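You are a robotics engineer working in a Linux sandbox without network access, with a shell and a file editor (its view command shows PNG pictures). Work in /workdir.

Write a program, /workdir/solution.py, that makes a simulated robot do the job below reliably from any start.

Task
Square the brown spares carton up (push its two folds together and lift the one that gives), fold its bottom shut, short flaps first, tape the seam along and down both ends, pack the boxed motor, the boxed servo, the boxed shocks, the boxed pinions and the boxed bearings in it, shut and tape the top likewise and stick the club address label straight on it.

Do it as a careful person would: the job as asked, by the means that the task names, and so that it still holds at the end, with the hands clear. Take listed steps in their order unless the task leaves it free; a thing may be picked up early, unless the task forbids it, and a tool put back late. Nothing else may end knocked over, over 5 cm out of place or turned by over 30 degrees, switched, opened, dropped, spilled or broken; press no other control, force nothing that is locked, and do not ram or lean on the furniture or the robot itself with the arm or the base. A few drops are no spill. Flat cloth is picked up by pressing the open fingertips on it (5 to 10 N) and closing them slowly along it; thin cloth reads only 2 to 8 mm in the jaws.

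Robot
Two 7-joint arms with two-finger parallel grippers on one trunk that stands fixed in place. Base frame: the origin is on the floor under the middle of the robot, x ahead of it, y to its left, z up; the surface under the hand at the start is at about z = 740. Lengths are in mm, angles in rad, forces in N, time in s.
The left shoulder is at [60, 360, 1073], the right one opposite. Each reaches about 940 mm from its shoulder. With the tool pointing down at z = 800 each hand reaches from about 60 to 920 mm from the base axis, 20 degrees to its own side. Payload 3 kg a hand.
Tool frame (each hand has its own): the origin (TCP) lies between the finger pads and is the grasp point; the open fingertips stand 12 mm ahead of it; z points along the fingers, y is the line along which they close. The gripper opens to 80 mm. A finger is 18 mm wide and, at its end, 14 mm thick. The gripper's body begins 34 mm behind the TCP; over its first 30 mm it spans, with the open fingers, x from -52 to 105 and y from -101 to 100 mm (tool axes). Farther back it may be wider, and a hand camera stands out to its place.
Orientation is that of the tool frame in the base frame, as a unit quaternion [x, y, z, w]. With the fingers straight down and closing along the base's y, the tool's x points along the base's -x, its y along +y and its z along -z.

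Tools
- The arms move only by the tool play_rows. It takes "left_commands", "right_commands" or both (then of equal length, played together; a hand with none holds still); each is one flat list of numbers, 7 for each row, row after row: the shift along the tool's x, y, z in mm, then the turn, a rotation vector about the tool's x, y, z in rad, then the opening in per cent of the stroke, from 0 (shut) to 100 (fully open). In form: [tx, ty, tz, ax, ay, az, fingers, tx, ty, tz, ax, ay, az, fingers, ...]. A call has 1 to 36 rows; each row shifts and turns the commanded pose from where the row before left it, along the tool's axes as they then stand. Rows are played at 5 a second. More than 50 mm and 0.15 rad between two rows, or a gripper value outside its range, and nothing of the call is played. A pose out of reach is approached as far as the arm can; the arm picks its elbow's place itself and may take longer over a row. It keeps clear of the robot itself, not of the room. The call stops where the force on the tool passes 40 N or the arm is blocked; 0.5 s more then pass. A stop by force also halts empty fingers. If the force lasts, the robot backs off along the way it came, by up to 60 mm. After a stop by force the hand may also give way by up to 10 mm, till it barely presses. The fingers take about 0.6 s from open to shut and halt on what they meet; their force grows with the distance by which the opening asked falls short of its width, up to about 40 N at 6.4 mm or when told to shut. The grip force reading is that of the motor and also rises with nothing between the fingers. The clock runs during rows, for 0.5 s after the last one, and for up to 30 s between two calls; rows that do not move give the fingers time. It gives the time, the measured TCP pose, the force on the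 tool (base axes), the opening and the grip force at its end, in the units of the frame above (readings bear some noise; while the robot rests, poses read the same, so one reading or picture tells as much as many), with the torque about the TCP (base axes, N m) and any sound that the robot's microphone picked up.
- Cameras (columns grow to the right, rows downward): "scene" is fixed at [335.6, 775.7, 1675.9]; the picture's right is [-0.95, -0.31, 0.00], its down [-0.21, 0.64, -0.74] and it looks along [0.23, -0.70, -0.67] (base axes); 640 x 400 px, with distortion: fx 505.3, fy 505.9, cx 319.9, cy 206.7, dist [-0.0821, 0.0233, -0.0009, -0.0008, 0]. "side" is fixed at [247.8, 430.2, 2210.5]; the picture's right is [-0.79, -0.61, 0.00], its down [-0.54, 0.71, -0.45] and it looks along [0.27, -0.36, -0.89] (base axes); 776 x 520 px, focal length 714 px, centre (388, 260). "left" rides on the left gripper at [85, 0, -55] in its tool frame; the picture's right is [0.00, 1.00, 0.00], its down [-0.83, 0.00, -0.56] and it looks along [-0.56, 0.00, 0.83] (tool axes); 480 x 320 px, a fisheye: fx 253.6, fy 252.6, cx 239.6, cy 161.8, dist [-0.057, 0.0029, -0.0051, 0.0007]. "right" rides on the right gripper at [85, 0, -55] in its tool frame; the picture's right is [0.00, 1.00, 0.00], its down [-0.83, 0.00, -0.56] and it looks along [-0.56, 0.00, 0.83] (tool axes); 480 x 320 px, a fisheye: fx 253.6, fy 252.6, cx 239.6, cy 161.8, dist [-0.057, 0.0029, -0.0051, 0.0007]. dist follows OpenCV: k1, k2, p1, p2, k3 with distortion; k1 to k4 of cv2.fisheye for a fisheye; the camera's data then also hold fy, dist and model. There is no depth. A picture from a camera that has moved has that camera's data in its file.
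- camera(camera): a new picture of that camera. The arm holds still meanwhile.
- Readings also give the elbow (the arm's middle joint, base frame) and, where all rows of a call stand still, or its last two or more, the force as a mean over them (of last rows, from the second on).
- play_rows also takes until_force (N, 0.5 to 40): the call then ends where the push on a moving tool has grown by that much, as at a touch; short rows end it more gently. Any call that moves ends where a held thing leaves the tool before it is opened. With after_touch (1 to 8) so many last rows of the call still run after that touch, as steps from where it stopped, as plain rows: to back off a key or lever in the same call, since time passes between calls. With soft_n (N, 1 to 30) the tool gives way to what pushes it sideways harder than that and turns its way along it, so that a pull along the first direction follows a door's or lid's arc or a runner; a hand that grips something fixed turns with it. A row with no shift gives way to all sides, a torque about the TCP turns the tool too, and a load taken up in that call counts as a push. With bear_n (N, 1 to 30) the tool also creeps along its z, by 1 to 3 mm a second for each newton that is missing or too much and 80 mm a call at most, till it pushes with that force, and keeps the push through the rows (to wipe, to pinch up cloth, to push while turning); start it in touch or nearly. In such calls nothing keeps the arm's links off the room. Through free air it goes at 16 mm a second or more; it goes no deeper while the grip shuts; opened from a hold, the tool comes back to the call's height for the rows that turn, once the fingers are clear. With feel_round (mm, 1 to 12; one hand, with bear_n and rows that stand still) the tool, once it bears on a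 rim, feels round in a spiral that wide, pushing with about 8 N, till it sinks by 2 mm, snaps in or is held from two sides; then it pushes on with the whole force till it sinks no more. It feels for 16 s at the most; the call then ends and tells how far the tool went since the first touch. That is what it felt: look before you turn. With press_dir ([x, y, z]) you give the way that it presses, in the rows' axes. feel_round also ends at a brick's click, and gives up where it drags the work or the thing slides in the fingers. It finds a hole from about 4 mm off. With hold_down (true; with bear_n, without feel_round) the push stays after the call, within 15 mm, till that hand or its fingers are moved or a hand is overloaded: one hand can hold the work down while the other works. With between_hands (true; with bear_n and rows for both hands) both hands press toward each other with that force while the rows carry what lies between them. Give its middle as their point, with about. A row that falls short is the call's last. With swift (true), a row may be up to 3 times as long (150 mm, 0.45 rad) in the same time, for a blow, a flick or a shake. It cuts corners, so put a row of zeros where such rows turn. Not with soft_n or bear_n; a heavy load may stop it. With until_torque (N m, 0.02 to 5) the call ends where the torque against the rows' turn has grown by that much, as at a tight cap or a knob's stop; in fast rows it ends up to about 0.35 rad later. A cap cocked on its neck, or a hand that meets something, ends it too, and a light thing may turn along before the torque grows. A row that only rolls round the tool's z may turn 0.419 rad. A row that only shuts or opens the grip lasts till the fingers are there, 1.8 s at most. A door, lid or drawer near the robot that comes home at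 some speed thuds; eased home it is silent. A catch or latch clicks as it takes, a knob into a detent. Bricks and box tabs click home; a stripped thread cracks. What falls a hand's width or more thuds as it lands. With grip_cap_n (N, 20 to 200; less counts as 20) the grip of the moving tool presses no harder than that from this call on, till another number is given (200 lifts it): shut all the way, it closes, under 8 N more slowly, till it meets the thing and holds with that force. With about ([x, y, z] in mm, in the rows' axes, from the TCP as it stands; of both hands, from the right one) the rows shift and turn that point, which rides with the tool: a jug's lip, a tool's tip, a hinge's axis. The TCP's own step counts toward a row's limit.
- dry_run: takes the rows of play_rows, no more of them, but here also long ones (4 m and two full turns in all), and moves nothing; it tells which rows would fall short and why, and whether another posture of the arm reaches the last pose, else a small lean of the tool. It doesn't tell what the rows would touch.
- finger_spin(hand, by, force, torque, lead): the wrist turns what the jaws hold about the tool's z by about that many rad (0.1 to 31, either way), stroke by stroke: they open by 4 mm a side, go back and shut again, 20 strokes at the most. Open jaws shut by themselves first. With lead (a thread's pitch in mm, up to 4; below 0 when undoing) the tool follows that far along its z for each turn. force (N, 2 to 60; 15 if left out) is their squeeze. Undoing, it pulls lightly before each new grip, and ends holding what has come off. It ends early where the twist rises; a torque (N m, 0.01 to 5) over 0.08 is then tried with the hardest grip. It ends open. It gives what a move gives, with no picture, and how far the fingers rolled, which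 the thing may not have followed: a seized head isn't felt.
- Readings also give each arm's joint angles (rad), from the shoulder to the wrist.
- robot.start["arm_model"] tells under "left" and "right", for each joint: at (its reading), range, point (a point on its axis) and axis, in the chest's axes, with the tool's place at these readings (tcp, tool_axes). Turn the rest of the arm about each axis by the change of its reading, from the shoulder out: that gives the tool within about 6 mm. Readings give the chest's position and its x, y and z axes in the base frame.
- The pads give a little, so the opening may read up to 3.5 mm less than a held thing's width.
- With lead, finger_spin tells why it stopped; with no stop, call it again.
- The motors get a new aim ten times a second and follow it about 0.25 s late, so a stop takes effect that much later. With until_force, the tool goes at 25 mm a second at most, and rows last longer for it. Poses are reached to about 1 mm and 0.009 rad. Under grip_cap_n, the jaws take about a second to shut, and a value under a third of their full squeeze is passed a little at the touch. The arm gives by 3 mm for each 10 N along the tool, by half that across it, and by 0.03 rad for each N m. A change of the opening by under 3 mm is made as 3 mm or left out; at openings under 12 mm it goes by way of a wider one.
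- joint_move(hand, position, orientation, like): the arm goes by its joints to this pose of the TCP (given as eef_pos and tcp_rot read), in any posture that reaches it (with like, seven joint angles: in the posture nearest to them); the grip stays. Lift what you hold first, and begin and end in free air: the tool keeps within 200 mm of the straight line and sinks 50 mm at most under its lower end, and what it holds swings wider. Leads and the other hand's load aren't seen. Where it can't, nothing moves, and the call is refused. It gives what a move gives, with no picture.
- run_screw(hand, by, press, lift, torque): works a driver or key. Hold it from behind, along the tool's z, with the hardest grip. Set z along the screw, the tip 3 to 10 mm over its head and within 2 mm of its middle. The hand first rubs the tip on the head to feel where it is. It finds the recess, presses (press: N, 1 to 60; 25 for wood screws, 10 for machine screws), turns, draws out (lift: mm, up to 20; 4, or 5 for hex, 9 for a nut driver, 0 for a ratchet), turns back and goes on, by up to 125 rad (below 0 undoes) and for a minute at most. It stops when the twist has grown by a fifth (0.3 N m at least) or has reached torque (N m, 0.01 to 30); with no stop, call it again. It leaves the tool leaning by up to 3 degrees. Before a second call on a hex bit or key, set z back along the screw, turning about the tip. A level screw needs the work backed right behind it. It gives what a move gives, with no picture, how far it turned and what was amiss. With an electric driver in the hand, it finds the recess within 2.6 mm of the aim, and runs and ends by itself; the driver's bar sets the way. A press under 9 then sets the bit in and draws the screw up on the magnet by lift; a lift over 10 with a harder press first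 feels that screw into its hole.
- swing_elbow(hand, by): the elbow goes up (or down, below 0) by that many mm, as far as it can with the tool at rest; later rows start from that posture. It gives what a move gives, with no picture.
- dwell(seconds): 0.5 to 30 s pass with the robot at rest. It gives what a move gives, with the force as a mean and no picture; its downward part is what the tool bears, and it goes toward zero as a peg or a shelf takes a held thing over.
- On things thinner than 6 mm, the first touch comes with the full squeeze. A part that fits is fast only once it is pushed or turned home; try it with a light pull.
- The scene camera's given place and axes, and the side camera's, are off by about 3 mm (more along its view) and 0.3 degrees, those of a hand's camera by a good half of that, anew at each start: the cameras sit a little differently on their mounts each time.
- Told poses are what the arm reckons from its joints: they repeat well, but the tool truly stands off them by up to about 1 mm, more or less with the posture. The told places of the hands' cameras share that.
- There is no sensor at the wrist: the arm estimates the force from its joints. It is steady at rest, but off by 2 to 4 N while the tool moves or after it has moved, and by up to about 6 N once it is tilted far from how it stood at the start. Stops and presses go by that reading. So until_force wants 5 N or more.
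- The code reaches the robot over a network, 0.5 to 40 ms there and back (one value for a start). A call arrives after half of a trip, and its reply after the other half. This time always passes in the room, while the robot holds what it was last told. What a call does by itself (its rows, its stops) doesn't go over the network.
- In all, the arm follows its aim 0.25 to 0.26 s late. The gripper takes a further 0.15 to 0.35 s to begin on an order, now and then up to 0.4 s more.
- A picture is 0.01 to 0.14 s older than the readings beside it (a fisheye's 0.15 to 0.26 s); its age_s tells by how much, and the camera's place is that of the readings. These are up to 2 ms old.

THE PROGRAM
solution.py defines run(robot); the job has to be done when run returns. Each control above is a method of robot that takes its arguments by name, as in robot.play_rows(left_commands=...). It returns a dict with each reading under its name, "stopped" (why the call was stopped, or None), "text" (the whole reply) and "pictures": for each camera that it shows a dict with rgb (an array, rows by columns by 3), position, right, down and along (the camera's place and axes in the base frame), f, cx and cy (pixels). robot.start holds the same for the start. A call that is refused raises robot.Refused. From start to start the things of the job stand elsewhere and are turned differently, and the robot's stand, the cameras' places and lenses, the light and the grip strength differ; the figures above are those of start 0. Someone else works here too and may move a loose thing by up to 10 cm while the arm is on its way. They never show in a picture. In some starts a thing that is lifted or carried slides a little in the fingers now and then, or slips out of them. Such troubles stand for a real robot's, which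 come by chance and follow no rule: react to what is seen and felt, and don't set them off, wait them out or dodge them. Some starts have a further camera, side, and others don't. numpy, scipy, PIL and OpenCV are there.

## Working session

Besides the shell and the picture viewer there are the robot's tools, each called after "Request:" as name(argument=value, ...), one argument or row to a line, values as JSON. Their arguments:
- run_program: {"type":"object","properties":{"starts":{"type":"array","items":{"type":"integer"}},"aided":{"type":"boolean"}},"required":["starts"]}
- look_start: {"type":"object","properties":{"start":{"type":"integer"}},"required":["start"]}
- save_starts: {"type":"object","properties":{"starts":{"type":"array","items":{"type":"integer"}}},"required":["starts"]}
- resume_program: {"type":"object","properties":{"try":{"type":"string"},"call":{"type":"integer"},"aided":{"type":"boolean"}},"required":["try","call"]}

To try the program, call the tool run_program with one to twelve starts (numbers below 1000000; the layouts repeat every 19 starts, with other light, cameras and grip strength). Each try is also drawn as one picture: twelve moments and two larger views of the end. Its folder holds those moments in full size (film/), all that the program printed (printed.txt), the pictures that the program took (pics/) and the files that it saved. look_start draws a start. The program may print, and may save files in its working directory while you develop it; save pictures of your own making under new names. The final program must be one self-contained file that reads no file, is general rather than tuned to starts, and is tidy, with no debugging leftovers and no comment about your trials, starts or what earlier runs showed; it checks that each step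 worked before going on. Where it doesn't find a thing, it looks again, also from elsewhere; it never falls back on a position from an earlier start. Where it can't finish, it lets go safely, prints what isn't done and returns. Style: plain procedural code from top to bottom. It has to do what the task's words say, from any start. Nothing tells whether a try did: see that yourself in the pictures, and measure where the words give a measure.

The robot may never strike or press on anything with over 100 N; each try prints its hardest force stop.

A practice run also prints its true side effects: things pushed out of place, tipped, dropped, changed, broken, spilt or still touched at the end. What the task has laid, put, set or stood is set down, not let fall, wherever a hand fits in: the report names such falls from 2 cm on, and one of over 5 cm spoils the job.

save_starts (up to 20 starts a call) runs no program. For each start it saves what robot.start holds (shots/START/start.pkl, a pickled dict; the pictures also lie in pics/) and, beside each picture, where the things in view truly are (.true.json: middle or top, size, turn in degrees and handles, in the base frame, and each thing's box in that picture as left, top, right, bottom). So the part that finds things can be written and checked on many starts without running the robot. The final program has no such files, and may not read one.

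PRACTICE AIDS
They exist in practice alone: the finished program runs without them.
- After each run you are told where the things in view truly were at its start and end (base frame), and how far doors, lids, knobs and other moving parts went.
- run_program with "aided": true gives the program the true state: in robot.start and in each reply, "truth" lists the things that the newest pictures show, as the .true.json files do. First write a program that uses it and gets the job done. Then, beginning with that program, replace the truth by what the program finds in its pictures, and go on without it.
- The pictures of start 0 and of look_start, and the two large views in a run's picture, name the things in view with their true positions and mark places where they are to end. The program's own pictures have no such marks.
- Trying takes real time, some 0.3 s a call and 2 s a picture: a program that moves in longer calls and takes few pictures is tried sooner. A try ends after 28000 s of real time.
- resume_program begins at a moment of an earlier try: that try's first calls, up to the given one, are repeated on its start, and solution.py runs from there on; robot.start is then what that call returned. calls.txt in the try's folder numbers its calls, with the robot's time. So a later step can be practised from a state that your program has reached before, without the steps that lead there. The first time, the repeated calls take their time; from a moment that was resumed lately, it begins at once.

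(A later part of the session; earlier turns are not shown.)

```bash
cd /workdir && ls && wc -l base.py see.py steps.py plan.py dev.py && cat base.py
```

```text
__pycache__
base.py
bench.py
cases.pkl
cset.py
dev.py
e1.py
exp.py
exp_keep.py
exp_label.py
exp_pack.py
fake.py
ik.py
kin.py
last.py
lastm.sh
lg.sh
mk.sh
mont.py
newfit.py
o1.txt
o2.txt
old
ov.py
pics
plan.py
pv.py
runs
see.py
see_old.py
shots
sim.py
simall.sh
solution.py
start0
steps.py
sweep.py
t.py
t1.py
t2.py
t3.py
t4.py
t5.py
things.py
tv.py
v
vis.py
x.sh
  214 base.py
  229 see.py
  333 steps.py
  446 plan.py
   88 dev.py
 1310 total
"""Make up the spares carton, pack the five boxes in it, tape it shut and label it.

Lengths are in mm and angles in degrees. A pose is a point and a matrix whose columns are the tool's axes.
"""
import cv2
import numpy as np
from numpy.linalg import norm
from scipy.spatial.distance import cdist
from scipy.spatial.transform import Rotation as Rot

X, Y, Z = np.eye(3)
TABLE = 740.0
HANDS = ('left', 'right')
SIDE = {'left': 1, 'right': -1}
S = {}


class Failed(Exception):
    """A step cannot be finished."""


class Missed(Exception):
    """A move did not go as planned, so the hands draw back and the step is tried anew."""


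# Geometry


def unit(v):
    v = np.asarray(v, float)
    return v / norm(v)


def rot(axis, deg):
    return Rot.from_rotvec(unit(axis) * np.radians(deg)).as_matrix()


def sin(deg):
    return np.sin(np.radians(deg))


def cos(deg):
    return np.cos(np.radians(deg))


def heading(deg):
    return np.array([cos(deg), sin(deg), 0.0])


def wrap(deg, period=360.0):
    return (deg + period / 2) % period - period / 2


def tool(z, x):
    """Tool axes with the fingers along z and the camera toward x."""
    z = unit(z)
    x = unit(np.asarray(x, float) - z * np.dot(x, z))
    return np.column_stack([x, np.cross(z, x), z])


def at(point, R, offset):
    """The pose that puts the tool's point `offset` on `point`."""
    return np.asarray(point, float) - R @ np.asarray(offset, float), R


DOWN = tool(-Z, -X)


# Moving the arms

def begin(robot):
    S.update(robot=robot, read=robot.start, heard=[], aim={}, grip={}, model=robot.start.get('arm_model'))
    for hand in HANDS:
        S['aim'][hand] = pose(hand)
        S['grip'][hand] = min(80.0, width(hand))


def pose(hand):
    r = S['read']
    return np.array(r[hand + '_eef_pos'], float), Rot.from_quat(r[hand + '_tcp_rot']).as_matrix()


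def aim(hand):
    return S['aim'][hand]


def width(hand):
    return S['read'][hand + '_gripper_width']


def force(hand):
    return np.array(S['read'][hand + '_wrist_force'], float)


def heard(reply):
    lines = [line[6:] for line in reply['text'].split('\n') if line.startswith('heard:')]
    return [sound.strip() for line in lines for sound in line.split(',')]


def between(a, b, share):
    turn = Rot.from_matrix(a[1].T @ b[1]).as_rotvec()
    return a[0] + (b[0] - a[0]) * share, a[1] @ Rot.from_rotvec(turn * share).as_matrix()


def gap(a, b):
    return norm(b[0] - a[0]), Rot.from_matrix(a[1].T @ b[1]).magnitude()


def move(left=None, right=None, speed=220.0, spin=0.7, **options):
    """Take the hands through their poses, in step with each other, on straight lines."""
    paths = {h: ([p] if isinstance(p[0], np.ndarray) else list(p)) for h, p in zip(HANDS, (left, right)) if p is not None}
    legs = max(len(p) for p in paths.values())
    paths = {h: [aim(h)] + p + [p[-1]] * (legs - len(p)) for h, p in paths.items()}
    times = [0.0]
    for k in range(legs):
        gaps = [gap(p[k], p[k + 1]) for p in paths.values()]
        times.append(times[-1] + max(max(d / speed, a / spin, 1e-4) for d, a in gaps))
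    count = max(1, int(np.ceil(times[-1] * 5)))
    marks = np.interp(np.linspace(0, times[-1], count + 1)[1:], times, np.arange(legs + 1))
    dense = {h: [between(p[min(int(m), legs - 1)], p[min(int(m), legs - 1) + 1], m - min(int(m), legs - 1))
                 for m in marks] for h, p in paths.items()}
    return play(dense, **options)


def play(dense, **options):
    """Play poses row by row. Tells whether a touch that was waited for came; any other stop is a miss."""
    count = len(next(iter(dense.values())))
    size = int(np.ceil(count / np.ceil(count / 36)))
    for first in range(0, count, size):
        commands = {}
        for hand, path in dense.items():
            p, R = aim(hand)
            rows = []
            for q, Q in path[first:first + size]:
                rows += [*(R.T @ (q - p)), *Rot.from_matrix(R.T @ Q).as_rotvec(), S['grip'][hand] / 0.8]
                p, R = q, Q
            commands[hand + '_commands'] = [float(v) for v in rows]
            S['aim'][hand] = p, R
        S['read'] = reply = S['robot'].play_rows(**commands, **options)
        S['heard'] += heard(reply)
        if reply['stopped']:
            S['aim'] = {hand: pose(hand) for hand in HANDS}
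            if 'until_force' in options:
                return True
            raise Missed(reply['stopped'])
        for hand in dense:
            if hand + ' hand out of reach' in reply['text']:
                short, S['aim'][hand] = gap(aim(hand), pose(hand))[0], pose(hand)
                if short > 12:
                    raise Missed('out of reach')
    return False


def wait(seconds):
    S['read'] = S['robot'].dwell(seconds=seconds)


def go(hand, target, **options):
    return move(**{hand: target}, **options)


def shifted(hand, by):
    return aim(hand)[0] + by, aim(hand)[1]


def jaws(left=None, right=None):
    """Set the openings in mm and wait for the fingers."""
    asked = {h: w for h, w in zip(HANDS, (left, right)) if w is not None}
    S['grip'].update(asked)
    play({h: [aim(h)] * 4 for h in asked})


def arm(hand, angles):
    """The tool's pose and the arm's Jacobian at these joint angles."""
    model = S['model'][hand]
    R, t, points, axes = np.eye(3), np.array(S['read']['chest position'], float), [], []
    for point, axis, turn in zip(model['point'], model['axis'], np.subtract(angles, model['at'])):
        points.append(R @ point + t)
        axes.append(R @ axis)
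        R = R @ rot(axis, np.degrees(turn))
        t = points[-1] - R @ point
    tcp = R @ model['tcp'] + t
    return tcp, R @ np.transpose(model['tool_axes']), np.hstack([np.cross(axes, tcp - points) / 300, axes]).T


def route(hand, target, steps=24):
    """A straight way to a pose on which the wrist rolls the way round that its range allows."""
    p, R = aim(hand)
    normal = np.cross(R[:, 2], target[1][:, 2])
    tilt = normal / max(norm(normal), 1e-9) * np.arctan2(norm(normal), R[:, 2] @ target[1][:, 2])
    left_over = (Rot.from_rotvec(tilt).as_matrix() @ R).T @ target[1]
    roll = np.degrees(np.arctan2(left_over[1, 0], left_over[0, 0]))
    way = lambda roll: [(p + (target[0] - p) * s, Rot.from_rotvec(tilt * s).as_matrix() @ R @ rot(Z, roll * s))
                        for s in np.linspace(0, 1, steps + 1)[1:]]
    angles = np.array(S['read'][hand + '_joint angles'], float)
    for q, Q in way(roll):
        tcp, axes, J = arm(hand, angles)
        error = np.r_[(q - tcp) / 300, Rot.from_matrix(Q @ axes.T).as_rotvec()]
        angles += J.T @ np.linalg.solve(J @ J.T + 1e-3 * np.eye(6), error)
    turns = round((angles[6] - np.mean(S['model'][hand]['range'][6])) / (2 * np.pi))
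    return way(roll - 360 * turns * np.sign(arm(hand, angles)[2][3:, 6] @ target[1][:, 2]))


def travel(left=None, right=None, **options):
    """Go through free air to these poses."""
    return move(*[None if p is None else route(h, p) for h, p in zip(HANDS, (left, right))], **options)


def camera_pose(eye, target, top):
    """The tool pose that puts the hand's camera at `eye`, looking at `target`, the picture's top toward `top`."""
    along = unit(np.asarray(target, float) - eye)
    down = unit(-np.asarray(top, float) + along * np.dot(top, along))
    R = tool(0.827 * along - 0.562 * down, -0.562 * along - 0.827 * down)
    return at(eye, R, [85, 0, -55])
```

```bash
cd /workdir && cat see.py
```

```text
# Seeing

def project(view, points):
    """Pixels of these points in a hand camera's picture."""
    q = (points - np.array(view['position'])) @ np.transpose([view['right'], view['down'], view['along']])
    r = np.maximum(np.hypot(q[..., 0], q[..., 1]), 1e-9)
    angle = np.arctan2(r, q[..., 2])
    scale = angle * np.polyval([*view['dist'][::-1], 1], np.minimum(angle, 1.3) ** 2) / r
    return np.stack([view['cx'] + view['f'] * scale * q[..., 0], view['cy'] + view['fy'] * scale * q[..., 1]], -1).astype(np.float32)


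def sample(view, layer, points):
    """A layer of the picture at an array of points with two axes; 0 where the camera does not see them."""
    pixels = project(view, points)
    return cv2.remap(view[layer], pixels[..., 0], pixels[..., 1], cv2.INTER_LINEAR)


def ramp(value, low, high):
    return np.clip((value - low) / (high - low), 0, 1).astype(np.float32)


def develop(picture):
    """Add layers that tell how surely each pixel is of a colour, with the light's cast judged from the wooden table."""
    view = dict(picture)
    rgb = cv2.GaussianBlur(picture['rgb'].astype(np.float32) + 2, (0, 0), 0.6)
    rows, columns = np.indices(rgb.shape[:2])
    aside = abs(columns - view['cx'])
    seen = (np.hypot(aside, rows - view['cy']) < 240) & ~((rows > 222) & (aside > 78) & (aside < rows - 80)) & (rows < 305 - aside / 9)
    hue, sat, value = cv2.split(cv2.cvtColor(rgb, cv2.COLOR_RGB2HSV))
    wood = seen & (hue > 18) & (hue < 60) & (sat > 0.18) & (value > 50)
    if wood.mean() > 0.05:
        rgb *= np.float32([1.18, 1, 0.755] / np.median(rgb[wood] / rgb[wood][:, 1:2], axis=0))
    hue, sat, value = cv2.split(cv2.cvtColor(rgb, cv2.COLOR_RGB2HSV))
    tint = lambda low, high, least: ramp(abs(wrap(hue - (low + high) / 2)) - (high - low) / 2, 2, -2) * ramp(sat, least - 0.04, least + 0.04)
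    layers = dict(red=tint(-15, 17, 0.15), orange=tint(14, 29, 0.2), yellow=tint(42, 62, 0.4), green=tint(85, 180, 0.12),
                  blue=tint(195, 245, 0.2), tape=tint(22, 44, 0.57), white=ramp(sat, 0.18, 0.1) * ramp(value, 60, 90), seen=np.ones_like(hue))
    layers['wood'] = tint(27, 50, 0.12) * ramp(sat, 0.6, 0.5) * ramp(value, 20, 35)
    layers['thing'] = 1 - layers['wood']
    _, patches, sizes, _ = cv2.connectedComponentsWithStats(np.uint8(seen & (layers['wood'] > 0.5)), connectivity=4)
    layers['table'] = layers['wood'] * np.float32(sizes[patches, 4] > 2000)
    bright = value / cv2.dilate(cv2.blur(value * layers['white'] + 1, (9, 9)), np.ones((41, 41)))
    layers['paper'] = cv2.morphologyEx(layers['white'] * ramp(bright, 0.55, 0.75), cv2.MORPH_CLOSE, np.ones((7, 7)))
    layers['dark'] = layers['thing'] * ramp(bright, 0.7, 0.5)
    for name, layer in layers.items():
        view[name] = layer * seen
    view['light'] = np.log(rgb + 10)
    return view


def plane(centre, half, step, yaw=0):
    """A square grid of points on a level plane, its columns counting along that heading."""
    line = np.arange(-round(half / step), round(half / step) + 1) * step
    return centre + line[None, :, None] * heading(yaw) + line[:, None, None] * heading(yaw + 90)


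def fit_solid(view, colours, parts, guess, span, yaws, others=0.6):
    """Fit the silhouette of convex parts to the pixels of these colours, coarsely and then finely. Returns centre, yaw and score."""
    centre, step = np.array(guess, float), 2.0
    size = abs(np.vstack(parts)[:, :2]).max() * 1.3 + 15
    for _ in range(3):
        fits, middle = [], round(size / step)
        for yaw in yaws:
            R, grid = rot(Z, yaw), plane(centre, size + span, step, yaw)
            eye, inside = (view['position'] - centre) @ R, np.zeros((2 * middle + 1,) * 2, np.uint8)
            for part in parts:
                cells = (eye + (part - eye) * eye[2] / (eye[2] - part[:, 2:]))[:, :2] / step + middle
                cv2.fillConvexPoly(inside, cv2.convexHull(np.int32(np.round(16 * cells))), 1, shift=4)
            ring = (cv2.distanceTransform(1 - inside, cv2.DIST_L2, 3) < 9 / step) - inside
            layer = np.clip(sum(sample(view, colour, grid) for colour in colours), others * sample(view, 'thing', grid), 1)
            table = cv2.matchTemplate(layer, np.float32((inside - ring.astype(float)) / inside.sum()), cv2.TM_CCORR)
            _, score, _, place = cv2.minMaxLoc(table)
            fits.append((centre + R[:, :2] @ (np.array(place) - (len(table) - 1) / 2) * step, yaw, score))
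        centre, yaw, score = max(fits, key=lambda fit: fit[2])
        yaws = yaw + np.linspace(-1, 1, 7) * (yaws[1] - yaws[0])
        span, step = 3 * step + 0.1 * span, max(step / 2, size / 150)
    return centre, yaw, score


def block(xs, ys, zs):
    return np.array([[x, y, z] for x in xs for y in ys for z in zs], float)


BOXES = {'motor': ('red', 42, 62, 40), 'servo': ('blue', 44, 56, 26), 'shocks': ('green', 36, 66, 22),
         'pinions': ('yellow', 40, 44, 20), 'bearings': ('orange', 32, 40, 24)}
GUN = [np.array([[38 + 37 * cos(t), 8.5 + 37 * sin(t), 22] for t in range(0, 360, 15)]), block((-152, -22), (-28, -6), (-15, 11))]


def share(view, layer, centre, yaw, across, along):
    """How much of a level rectangle is of this colour."""
    return sample(view, layer, centre + plane(0 * Z, 0.5, 0.04) * [across, along, 0] @ rot(Z, yaw).T).mean()


def peaks(likely, grid, count):
    for _ in range(count):
        _, top, _, place = cv2.minMaxLoc(likely)
        if top > 1e-3:
            yield grid[place[1], place[0]]
        cv2.circle(likely, place, 18, 0, -1)


def find_box(views, name, near=(600, 0), span=420):
    """The middle of a box's top, the heading of its short side and the score of the best fit."""
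    colour, across, along, height = BOXES[name]
    grid, fits = plane(np.array([*near[:2], TABLE + height]), span + 60, 3.0), [(None, 0, 0)]
    for view in views:
        local = lambda layer, cells: cv2.blur(sample(view, layer, grid), (cells, cells))
        for guess in peaks(local(colour, 17) * local('white', 7) * local('wood', 41), grid, 2):
            top, yaw, score = fit_solid(view, (colour, 'white'), [block((-across / 2, across / 2), (-along / 2, along / 2), (0, -height))],
                                        guess, 24, np.arange(0, 180, 7.5))
            for layer in (colour, 'white'):
                score *= min(1, share(view, layer, top, yaw, across, along) / 0.1)
            fits.append((top, yaw, score * min(1, share(view, 'seen', top, yaw, across + 20, along + 20)) ** 2))
    return max(fits, key=lambda fit: fit[2])


def find_gun(views, near=(690, -420), span=200):
    """The tape gun by its red hub and handle: its middle, its heading and the score."""
    fits = [fit_solid(view, ('red',), GUN, [*near[:2], 769], span, np.arange(-60, 61, 5.0)) for view in views[::-2]]
    return max(fits, key=lambda fit: fit[2])


def find_label(views, near=(850, 130), span=220):
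    """The label, with its dark feeder behind and beside it: its middle, the heading of its long side and the score."""
    grid, fits = plane(np.array([*near[:2], 815]), span + 70, 3.0), [(None, 0, 0)]
    for view in views:
        local = lambda layer, cells: cv2.blur(sample(view, layer, grid), (cells, cells))
        for guess in peaks(local('paper', 23) * local('dark', 47) * local('wood', 71), grid, 4):
            top, yaw, score = fit_solid(view, ('paper',), [block((-57, 57), (-38, 38), (0,))], guess, 40, np.arange(-60, 61, 6.0), 0)
            feeder = [share(view, 'dark', top + rot(Z, yaw) @ [x, y, 0], yaw, *size)
                      for x, y, size in ((74, 0, (18, 100)), (20, 52, (100, 12)), (20, -52, (100, 12)))]
            fits.append((top, yaw, score * min(feeder)))
    return max(fits, key=lambda fit: fit[2])


# The carton's state is the height of its top or rim, the angles of its long and short upper flaps (90 is shut), and its skew.

FLAT, TUBE, ON_FLAPS, UPRIGHT = 750, 888, 912, 843
SHUT, TAPED = 89, 90
FLAP = 70
CELL, WAYS = 1.5, 8


def states(top, longs=(0,), shorts=(0,), skews=(0,)):
    return [(top, long, short, skew) for long in longs for short in shorts for skew in skews]


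def carton_panels(top, long, short, skew):
    """The carton as flat panels, each a corner and two sides."""
    ring = np.array([[x + y * sin(skew), y, 0] for x, y in ((-102, -72), (102, -72), (102, 72), (-102, 72))])
    sides = list(zip(ring, np.roll(ring, -1, 0) - ring))
    if top == FLAT:
        panels = [((x, y, -2), (run, 0, 5), 70 * Y) for x, run in ((-170, 137), (170, -197)) for y in (-121, 51)]
        panels += [((-170, -51, -2), 340 * X, 102 * Y)]
    elif top == TUBE:
        panels = [(corner[[0, 2, 1]] - [0, 121, 72], side[[0, 2, 1]], 242 * Y) for corner, side in sides]
    else:
        panels = [((-104, -24, 3), 208 * X, 48 * Y)] * (long == TAPED)
        for (corner, side), angle, sunk in zip(sides, (long, short) * 2, (0, 4) * 2):
            flap = (FLAP + sunk / 2) * (Z * cos(angle) + np.cross(Z, unit(side)) * sin(angle))
            panels += [(corner - sunk * Z, side, (TABLE + sunk - top) * Z), (corner - sunk * Z, side, flap)]
    return np.array(panels, float) + [top * Z, 0 * Z, 0 * Z]


def seen_edges(panels, eye):
    """Points along the panels' edges that no panel hides from the eye, and the edges' directions there."""
    edges = [edge for corner, u, v in panels for edge in ((corner, u), (corner + v, u), (corner, v), (corner + u, v))]
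    marks = [(start + side * share, unit(side)) for start, side in edges for share in np.arange(4.5, norm(side), 9) / norm(side)]
    points, ways = np.transpose(marks, (1, 0, 2))
    shows = np.ones(len(points), bool)
    for corner, u, v in panels:
        frame = np.linalg.inv([u, v, unit(np.cross(u, v))])
        p, e = (points - corner) @ frame, (eye - corner) @ frame
        hit = p + (e - p) * p[:, 2:] / (p[:, 2:] - e[2] + 1e-9)
        shows &= ~((p[:, 2] * np.sign(e[2]) < -2.5) & (abs(hit[:, :2] - 0.5) < 0.505).all(1))
    return points[shows], ways[shows]


def edge_maps(view, origin):
    """For each direction, how much more surely than round about a straight edge runs through each cell of a level grid."""
    grid = plane(origin, 390, CELL)
    light = cv2.GaussianBlur(sample(view, 'light', grid), (0, 0), 0.6)
    seen = cv2.erode(np.float32(sample(view, 'seen', grid) > 0.99), np.ones((7, 7)))[..., None]
    dx, dy = [seen * cv2.Sobel(light, -1, order, 1 - order) / (8 * CELL) for order in (1, 0)]
    (v, u), maps = np.mgrid[-5:6, -5:6], []
    for angle in np.arange(WAYS) * 180 / WAYS:
        line = np.float32(np.clip(1 - abs(v * cos(angle) - u * sin(angle)), 0, 1) * (np.hypot(u, v) <= 5))
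        strength = (cv2.filter2D(np.float32(dy * cos(angle) - dx * sin(angle)), -1, line / line.sum()) ** 2).sum(2)
        sure = cv2.GaussianBlur(strength / (strength + 0.025 ** 2), (0, 0), 1.0)
        maps.append(sure - cv2.blur(sure, (17, 17)))
    return np.array(maps)


def edge_scores(view, maps, origin, panels, shifts):
    """How well the panels' edges lie on those of the picture, for a table of shifts along y and x. Edges that coincide count once."""
    eye = np.array(view['position'])
    points, ways = seen_edges(panels, eye)
    scale = (eye[2] - origin[2]) / (eye[2] - points[:, 2:])
    places = (eye - origin + (points - eye) * scale)[:, :2]
    ways = ways + (points - eye) * ways[:, 2:] / (eye[2] - points[:, 2:])
    way = np.round(np.arctan2(ways[:, 1], ways[:, 0]) / np.pi * WAYS).astype(int) % WAYS
    crowd = (np.clip(1 - cdist(places, places) / 12, 0, 1) * (way == way[:, None])).sum(1)
    cells = np.round((places[..., None] + scale[..., None] * shifts) / CELL).astype(int) + maps.shape[1] // 2
    cells = np.clip(cells, 0, maps.shape[1] - 1)
    return np.tensordot(np.float32(1 / crowd), maps[way[:, None, None], cells[:, 1, :, None], cells[:, 0, None, :]], 1)


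def fit_carton(views, candidates, near, span, yaws):
    """The middle of the carton's top, its yaw, the score and its state, refined from the likeliest of these states."""
    origin = np.array([*near[:2], np.mean([state[0] for state in candidates])])
    maps = [edge_maps(view, origin) for view in views]

    def best(options, yaws, centre, span, step):
        shifts, fits = np.arange(-span, span + step / 2, step), []
        for state in options:
            for yaw in yaws:
                panels = carton_panels(*state) @ rot(Z, yaw).T + [centre * [1, 1, 0], 0 * Z, 0 * Z]
                table = np.mean([edge_scores(*pair, origin, panels, shifts) for pair in zip(views, maps)], axis=0)
                _, score, _, (i, j) = cv2.minMaxLoc(table)
                fits.append((np.array([centre[0] + shifts[i], centre[1] + shifts[j], state[0]]), yaw, score, state))
        return max(fits, key=lambda fit: fit[2])

    top, yaw, score, state = best(candidates, yaws, origin, span, 3)
    for k, values in ((1, [*range(-90, 70, 5), SHUT, TAPED]), (2, range(-62, 94, 5)), (3, range(-20, 21, 2))) * 2:
        top, yaw, score, state = best([state], yaw + np.arange(-3, 3.1, 0.5), top, 5, 0.5)
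        if state[0] in (ON_FLAPS, UPRIGHT) or (state[0], k) == (TUBE, 3):
            top, yaw, score, state = best([(*state[:k], value, *state[k + 1:]) for value in values], [yaw], top, 4, 1)
    return top, yaw, score, state
```

```bash
cd /workdir && cat steps.py
```

```text
# Working the carton

def pusher(hinge, out, lean, reach, up):
    """Fingertips `reach` outside a hinge and `up` above it, the hand leaning outward."""
    R = tool(-Z * cos(lean) - out * sin(lean), out)
    return at(hinge + reach * out + up * Z, R, [0, 0, 12])


def on_flap(hinge, out, lean, angle, radius, face=1):
    """Fingertips on a flap that is folded inward by `angle`; face 1 is its outside, -1 its inside."""
    if face > 0 and angle + lean < 0:
        # The flap leans out farther than the fingers do, so its edge rests against their sides.
        past = FLAP - radius
        return pusher(hinge, out, lean, -FLAP * sin(angle) - past * sin(lean) + 11 * cos(lean),
                      FLAP * cos(angle) - past * cos(lean) - 11 * sin(lean))
    off = face * (2 + 9 * abs(cos(angle + lean)))
    return pusher(hinge, out, lean, -radius * sin(angle) + off * cos(angle), radius * cos(angle) + off * sin(angle))


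def both(make, outs, rows, **options):
    return move(*[[make(out, *row) for row in rows] for out in outs], **options)


def around(top, left, right):
    """Both hands high on their own sides of the carton, at these headings from it."""
    travel(pusher(top, heading(left), 12, 230, 190), pusher(top, heading(right), 12, 230, 190))


def squeeze(left, right, across, speed):
    """Close both hands on the carton along a line, and make sure that they feel it between them."""
    before = (force('left') - force('right')) @ across
    move(left, right, speed=speed)
    if (force('left') - force('right')) @ across - before < 8:
        raise Missed('the carton is not between the hands')


def slide_flat(centre, turn, goal):
    """Press on the flat carton with both hands, slide it to the goal and turn it there."""
    poses = lambda shift, share, up: [pusher(centre + (goal - centre) * shift, heading(SIDE[hand] * 90 + turn * (share - 0.5)), 12, 75, up)
                                      for hand in HANDS]
    S['grip'].update(left=20, right=20)
    travel(*poses(0, 0, 200))
    move(*poses(0, 0, 20), speed=150)
    move(*poses(0, 0, -3), speed=30)
    move(*zip(*[poses(1, share, -3) for share in np.linspace(0, 1, 9)]), speed=70, spin=0.4)
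    move(*poses(1, 1, 15), speed=40)


def square_up(centre, u):
    """Push the folds together and lift the one toward u, which gives; bend the tube past square, since it springs back."""
    base = (centre - 70 * u) * [1, 1, 0] + TABLE * Z
    corner = [-9, 0, 12]

    def stay(t):
        lean = np.interp(t, [0, 35, 75], [10, 10, 24])
        inward = np.interp(t, [0, 15, 35, 70, 82, 90, 100], [6, 6, 1, -3, -3, -18, -45])
        return at(base + (inward - 100) * u + (0.5 + 18 * sin(lean)) * Z, tool(-Z * cos(lean) + u * sin(lean), -u), corner)

    def give(t, up=0):
        inward = np.interp(t, [0, 15, 35, 80], [6, 6, 2, 0])
        sink = np.interp(t, [0, 30, 70, 81, 98, 112, 130], [-0.5, 0, 3, 11, 11, 5, 3])
        fold = base + 100 * u + 4.5 * Z + (140 - sink) * (cos(t) * u + sin(t) * Z)
        return at(fold - inward * u + up * Z, tool(-Z * cos(10) - u * sin(10), u), corner)

    beside = lambda up: [(p + side * 13 * u + up * Z, R) for side, (p, R) in ((-1, stay(2)), (1, give(2)))]
    S['grip'].update(left=48, right=48)
    around(base + 100 * Z, 90, -90)
    move(*beside(90))
    move(*beside(0), speed=100)
    squeeze(stay(2), give(2), -u, 15)
    for angles, speed in ((range(2, 21, 2), 20), (range(20, 101, 2), 45)):
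        move([stay(t) for t in angles], [give(t) for t in angles], speed=speed)
    move(left=[shifted('left', 60 * Z - 20 * u), shifted('left', 120 * Z - 120 * u)], speed=120)
    move(right=[give(t) for t in range(100, 133, 2)], speed=60)
    wait(20)
    move(right=[give(t) for t in range(132, 119, -2)], speed=60)
    move(right=[give(t, 0.3 * (120 - t)) for t in range(120, 89, -2)], speed=40)
    move(right=shifted('right', 40 * Z), speed=60)


def roll_over(middle, across, half, end, rolls, tilts, lifts):
    """Squeeze the carton between both hands, `across` leading to the left one, lift it and roll it about that line."""
    def poses(share, inward, up):
        x = rot(across, np.interp(share, [0, 1], rolls)) @ Z
        tilt = np.interp(share, np.linspace(0, 1, len(tilts)), tilts)
        centre = middle + (end - middle) * share + up * Z + 12 * sin(tilt) * x
        reach = half - inward + 12 * cos(tilt) + 9 * abs(sin(tilt))
        return [(centre + SIDE[hand] * reach * across, tool(-SIDE[hand] * across * cos(tilt) - x * sin(tilt), x)) for hand in HANDS]

    S['grip'].update(left=50, right=50)
    travel(*poses(0, -55, 190))
    move(*poses(0, -31, 0), speed=130)
    squeeze(*poses(0, 5, 0), across, 30)
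    move(*poses(0, 5, lifts[0]), speed=50)
    move(*zip(*[poses(share, 5, np.interp(share, [0, 0.3, 0.6, 1], lifts)) for share in np.linspace(0, 1, 19)]), speed=80, spin=0.5)
    move(*poses(1, 5, 0), speed=25)
    move(*poses(1, -20, 0), speed=50)
    move(*poses(1, -65, 90))


def turn_carton(top, a, end):
    """Pinch the far long flap and draw the standing carton round till its seam points ahead."""
    by = np.degrees(np.arctan2(a[1], -a[0]))

    def grip(share, up):
        along = rot(Z, by * share) @ a
        return top + (end - top) * share + 72 * np.cross(along, Z) + (54 + up) * Z, tool(-Z, along)

    S['grip'].update(left=40)
    travel(left=grip(0, 60))
    move(left=grip(0, 0), speed=100)
    jaws(left=0)
    if width('left') < 1:
        raise Missed('no flap is in the fingers')
    move(left=[grip(share, 1) for share in np.linspace(0, 1, 13)], speed=80, spin=0.5)
    jaws(left=40)
    move(left=grip(1, 60))


def spread(rim, out, half, opening, most, seconds):
    """Bend two opposite flaps outward, the left hand's one toward `out`."""
    outs, inner = (out, -out), 28 if half < 80 else 16
    free = lambda o, reach, up: pusher(rim + half * o, o, inner if reach < 0 else 15, reach, up)
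    flap = lambda o, angle: on_flap(rim + half * o, o, np.interp(angle, [-70, -15], [10, inner]), angle, 55, -1)
    S['grip'].update(left=opening, right=opening)
    travel(*[free(o, -25, 100) for o in outs])
    both(free, outs, [(-25, 50)], speed=80)
    both(flap, outs, [(t,) for t in range(-15, -most - 1, -10)], speed=60)
    wait(seconds)
    both(flap, outs, [(t,) for t in range(10 - most, -24, 10)], speed=80)
    both(free, outs, [(5, 110)], speed=120)


def fold_short(top, a):
    """Fold both short flaps well past level, since they spring back."""
    outs = (-a, a)
    free = lambda o, reach, up: pusher(top + 102 * o - 4 * Z, o, 3 if reach else 18, reach, up)
    flap = lambda o, angle: on_flap(top + 102 * o - 4 * Z, o, np.interp(angle, [-70, 0, 70, 100, 150], [3, 8, 22, 22, 17]), angle,
                                    np.interp(angle, [0, 70, 130], [52, 42, 36]))
    S['grip'].update(left=60, right=60)
    around(top, 135, -45)
    travel(*[free(o, 86, 95) for o in outs])
    both(free, outs, [(86, 6)], speed=100)
    both(flap, outs, [(t,) for t in range(-70, 91, 10)], speed=60)
    both(flap, outs, [(t,) for t in range(90, 151, 10)], speed=40)
    wait(12)
    both(flap, outs, [(t,) for t in range(150, 49, -10)], speed=50)
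    both(free, outs, [(0, 110)], speed=120)
    around(top, 135, -45)


def fold_long(top, b, loaded):
    """Flaps that are spread wide are scooped up from below; that would lift the empty carton, whose flaps get a level push."""
    outs, lean = (b, -b), 30 if loaded else 12
    free = lambda o, reach, up: pusher(top + 72 * o, o, lean, reach, up)
    flap = lambda o, angle: on_flap(top + 72 * o, o, np.interp(angle, [0, 60], [lean, 35]), angle, 43)
    S['grip'].update(left=80, right=80)
    travel(*[free(o, 100 if loaded else 78, 110) for o in outs])
    if loaded:
        both(free, outs, [(95, -25)], speed=100)
        both(flap, outs, [(t,) for t in range(-88, 0, 8)], speed=60)
    else:
        both(free, outs, [(78, 32)], speed=100)
        both(free, outs, [(30, 38)], speed=60)
    both(flap, outs, [(t,) for t in range(0, 93, 4)], speed=50)
    wait(10)
    both(flap, outs, [(t,) for t in range(90, 19, -10)], speed=60)
    both(free, outs, [(20, 110)], speed=120)


# Taping. The gun's x runs from its handle to its nose, and its z is up as it lies on the table.

GUN_GRIP = np.array([-35.0, -18.0, 2.0]), tool([-sin(15), 0, -cos(15)], -X)
ROLLER = np.array([141.5, -51.0, 0.0])


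def gun_pose(point, a, lean):
    """The hand's pose that has the roller's middle at a point and the handle leaning back against a."""
    gx, gy = a * sin(lean) - Z * cos(lean), a * cos(lean) + Z * sin(lean)
    G = np.column_stack([gx, gy, np.cross(gx, gy)])
    return point + G @ (GUN_GRIP[0] - ROLLER), G @ GUN_GRIP[1]


def gun_raised(centre, yaw, share):
    """The hand's pose with the gun turned that share of the way to upright, its nose drawn back along the table."""
    nose, flat = np.array([141.5, -51.0, -27.0]), rot(Z, yaw)
    upright = gun_pose(Z, X, 0)[1] @ GUN_GRIP[1].T
    G = between((Z, flat), (Z, upright), share)[1]
    spot = np.array([*centre[:2], 767.0]) + flat @ (nose + 3 * X) + [-330 * share, 80 * share, 12 * np.hypot(*G[2, :2]) + min(30 * share, 1.5)]
    return spot + G @ (GUN_GRIP[0] - nose), G @ GUN_GRIP[1]


def gun_carried(centre):
    return gun_pose(np.array([centre[0] - 90, centre[1] + 70, 900]), X, 0)


def has_gun():
    return S['grip']['right'] == 0 and 17 < width('right') < 30


def take_gun(centre, yaw):
    """Grip the handle hard against the roll, and stand the gun on its nose so that its weight cannot twist it in the jaws."""
    p, R = gun_raised(centre, yaw, 0)
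    behind = p - 13 * heading(yaw)
    S['grip'].update(right=44)
    travel(right=(behind + 200 * Z, R))
    move(right=(behind + 45 * Z, R), speed=150)
    if move(right=(behind, R), speed=25, until_force=12):
        raise Missed('something is under the fingers')
    move(right=(p, R), speed=40)
    jaws(right=0)
    if not has_gun():
        raise Missed('the tape gun is not in the fingers')
    move(right=[gun_raised(centre, yaw, share) for share in np.linspace(0, 0.6, 13)], speed=100, spin=0.4)
    move(right=gun_carried(centre), speed=150)


def put_gun(centre, yaw):
    travel(right=gun_carried(centre))
    move(right=gun_raised(centre, yaw, 0.6), speed=120)
    move(right=[gun_raised(centre, yaw, share) for share in np.linspace(0.6, 0, 13)], speed=100, spin=0.4)
    jaws(right=44)
    move(right=shifted('right', -8 * heading(yaw)), speed=60)
    move(right=shifted('right', 200 * Z))


def until_rip(roller, steps):
    """Step the roller on until tape is heard to come off the roll, and tell at which step that was."""
    for step in steps:
        S['heard'] = []
        move(right=roller(*step), speed=40)
        if 'rip' in S['heard']:
            return step
    raise Missed('the tape does not take on an end wall')


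def hold_shut(top, a):
    """Press both long flaps down at the near end; the fingers close as they sink, so as not to jam on steep flaps."""
    across = lambda up: pusher(top - 78 * a, -a, 20, 0, up)
    S['grip'].update(left=80)
    travel(left=across(100))
    free = force('left')[2]
    for opening, up in ((80, 46), (64, 35), (52, 21), (52, -3)):
        S['grip'].update(left=opening)
        move(left=across(up), speed=50)
    if force('left')[2] - free < 5:
        raise Missed('the flaps are not under the hand')


def tape(top, a):
    """Roll the tape up the far wall, along the seam and down the near wall, while the left hand holds the flaps down."""
    b, face = np.cross(Z, a), top + 2 * Z
    roller = lambda along, up, lean: gun_pose(face + along * a + up * Z, a, lean)
    far = lambda depth, press: roller(116 - press, -depth, -42)
    near = lambda depth, press: roller(press - 116, -depth, 75)
    beside = lambda reach, up: pusher(top + 58 * b, b, 40, reach, up)
    hold_shut(top, a)
    travel(right=roller(130, 70, -15))
    move(right=[roller(128, 0, -35), far(41, -9)], speed=80)
    depth, press = until_rip(far, [(41 + 0.6 * k, 1.5 * k) for k in range(9)])
    move(right=[far(depth, press + 1), far(6, press + 2.5)], speed=12)
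    S['heard'] = []
    move(right=[roller(104 + 14 * cos(t), 14 * sin(t), t * 0.52 - 42) for t in range(0, 91, 15)] + [roller(92, 16, 5)], speed=60)
    free, up = force('right')[2], 14.0
    for _ in range(8):
        move(right=roller(90, up, 5), speed=20)
        push = force('right')[2] - free
        up -= np.clip((9 - push) / 2.4, -3, 2.5)
        if push > 5:
            break
    move(right=roller(25, up, 5), speed=40)
    move(left=shifted('left', 25 * Z), speed=60)
    move(left=shifted('left', 50 * Z + 120 * b - 20 * a))
    S['grip'].update(left=60)
    travel(left=beside(30, 60))
    move(left=[beside(0, 25), beside(0, -1)], speed=40)
    move(right=roller(-98, up, 5), speed=40)
    if 'snap' in S['heard']:
        raise Missed('the tape has torn')
    radius = up + 3.5
    move(right=[roller(-104 - radius * sin(t), radius * cos(t), 5 + t * 0.77) for t in range(0, 91, 15)], speed=80)
    depth, press = until_rip(near, [(7, 17 - radius + 1.5 * k) for k in range(9)])
    move(right=[near(depth, press + 1), near(33, press + 2)], speed=12)
    until_rip(near, [(36 + 1.5 * k, press + 2.3 + 0.2 * k) for k in range(10)])
    move(right=roller(-102 - radius, -60, 45), speed=60)
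    move(right=[roller(-102 - radius, -60, 35), roller(-102 - radius, -44, 38)], speed=25)
    move(right=[roller(-145, -40, 38), roller(-145, 70, 20)], speed=120)
    move(left=shifted('left', 25 * Z), speed=60)
    move(left=shifted('left', 60 * Z + 100 * b))


# Labelling. As on the carton's instruction sheet, the label lies lengthwise and to one side of the seam.

LABEL_ASIDE = 28


def peel_label(middle, along):
    """Pinch the end of the label that stands out over its feeder and peel it off."""
    R = tool(along * cos(45) - Z * sin(45), np.cross(Z, along))
    tips = lambda depth, up: at(middle + (depth - 57) * along + up * Z, R, [0, 0, 12])
    S['grip'].update(left=40)
    travel(left=tips(-40, 150))
    move(left=[tips(-25, 0), tips(19, 0)], speed=80)
    move(left=tips(19, 5), speed=30)
    jaws(left=0)
    move(left=[tips(19, 15), tips(15, 40), tips(10, 80)], speed=30)
    move(left=tips(-20, 180), speed=80)


def stick_label(top, yaw):
    """Set the label's far edge down, lower it flat, hold it with the other hand while letting go, and dab it down."""
    a, b = heading(yaw), heading(yaw + 90)
    spot = top + LABEL_ASIDE * b + 2.5 * Z
    R = tool(a * cos(45) - Z * sin(45), b)
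    held = lambda angle, up: at(spot + 57 * a + 94 * (Z * sin(angle) - a * cos(angle)) + up * Z, R, [0, 0, 12])
    press = lambda along, up: pusher(spot + along * a, a, 28, 0, up + 4)
    S['grip'].update(right=40)
    travel(left=held(56, 60), speed=120)
    move(left=[held(angle, 0) for angle in np.linspace(56, 9, 13)], speed=30)
    travel(right=pusher(spot + 120 * a - 120 * b, heading(yaw - 45), 15, 0, 120))
    travel(right=press(44, 40))
    move(right=press(44, -3), speed=30)
    S['grip'].update(left=14)
    move(left=shifted('left', 5 * Z + 4 * a), speed=10)
    jaws(left=14)
    move(left=shifted('left', 5 * Z - 40 * a), speed=20)
    move(left=shifted('left', 60 * Z - 80 * a), speed=80)
    for along in (22, 0, -22, -44):
        move(right=[shifted('right', 12 * Z), press(along, 9)], speed=80)
        move(right=press(along, -4), speed=30)
    move(right=press(-44, 60), speed=60)
```

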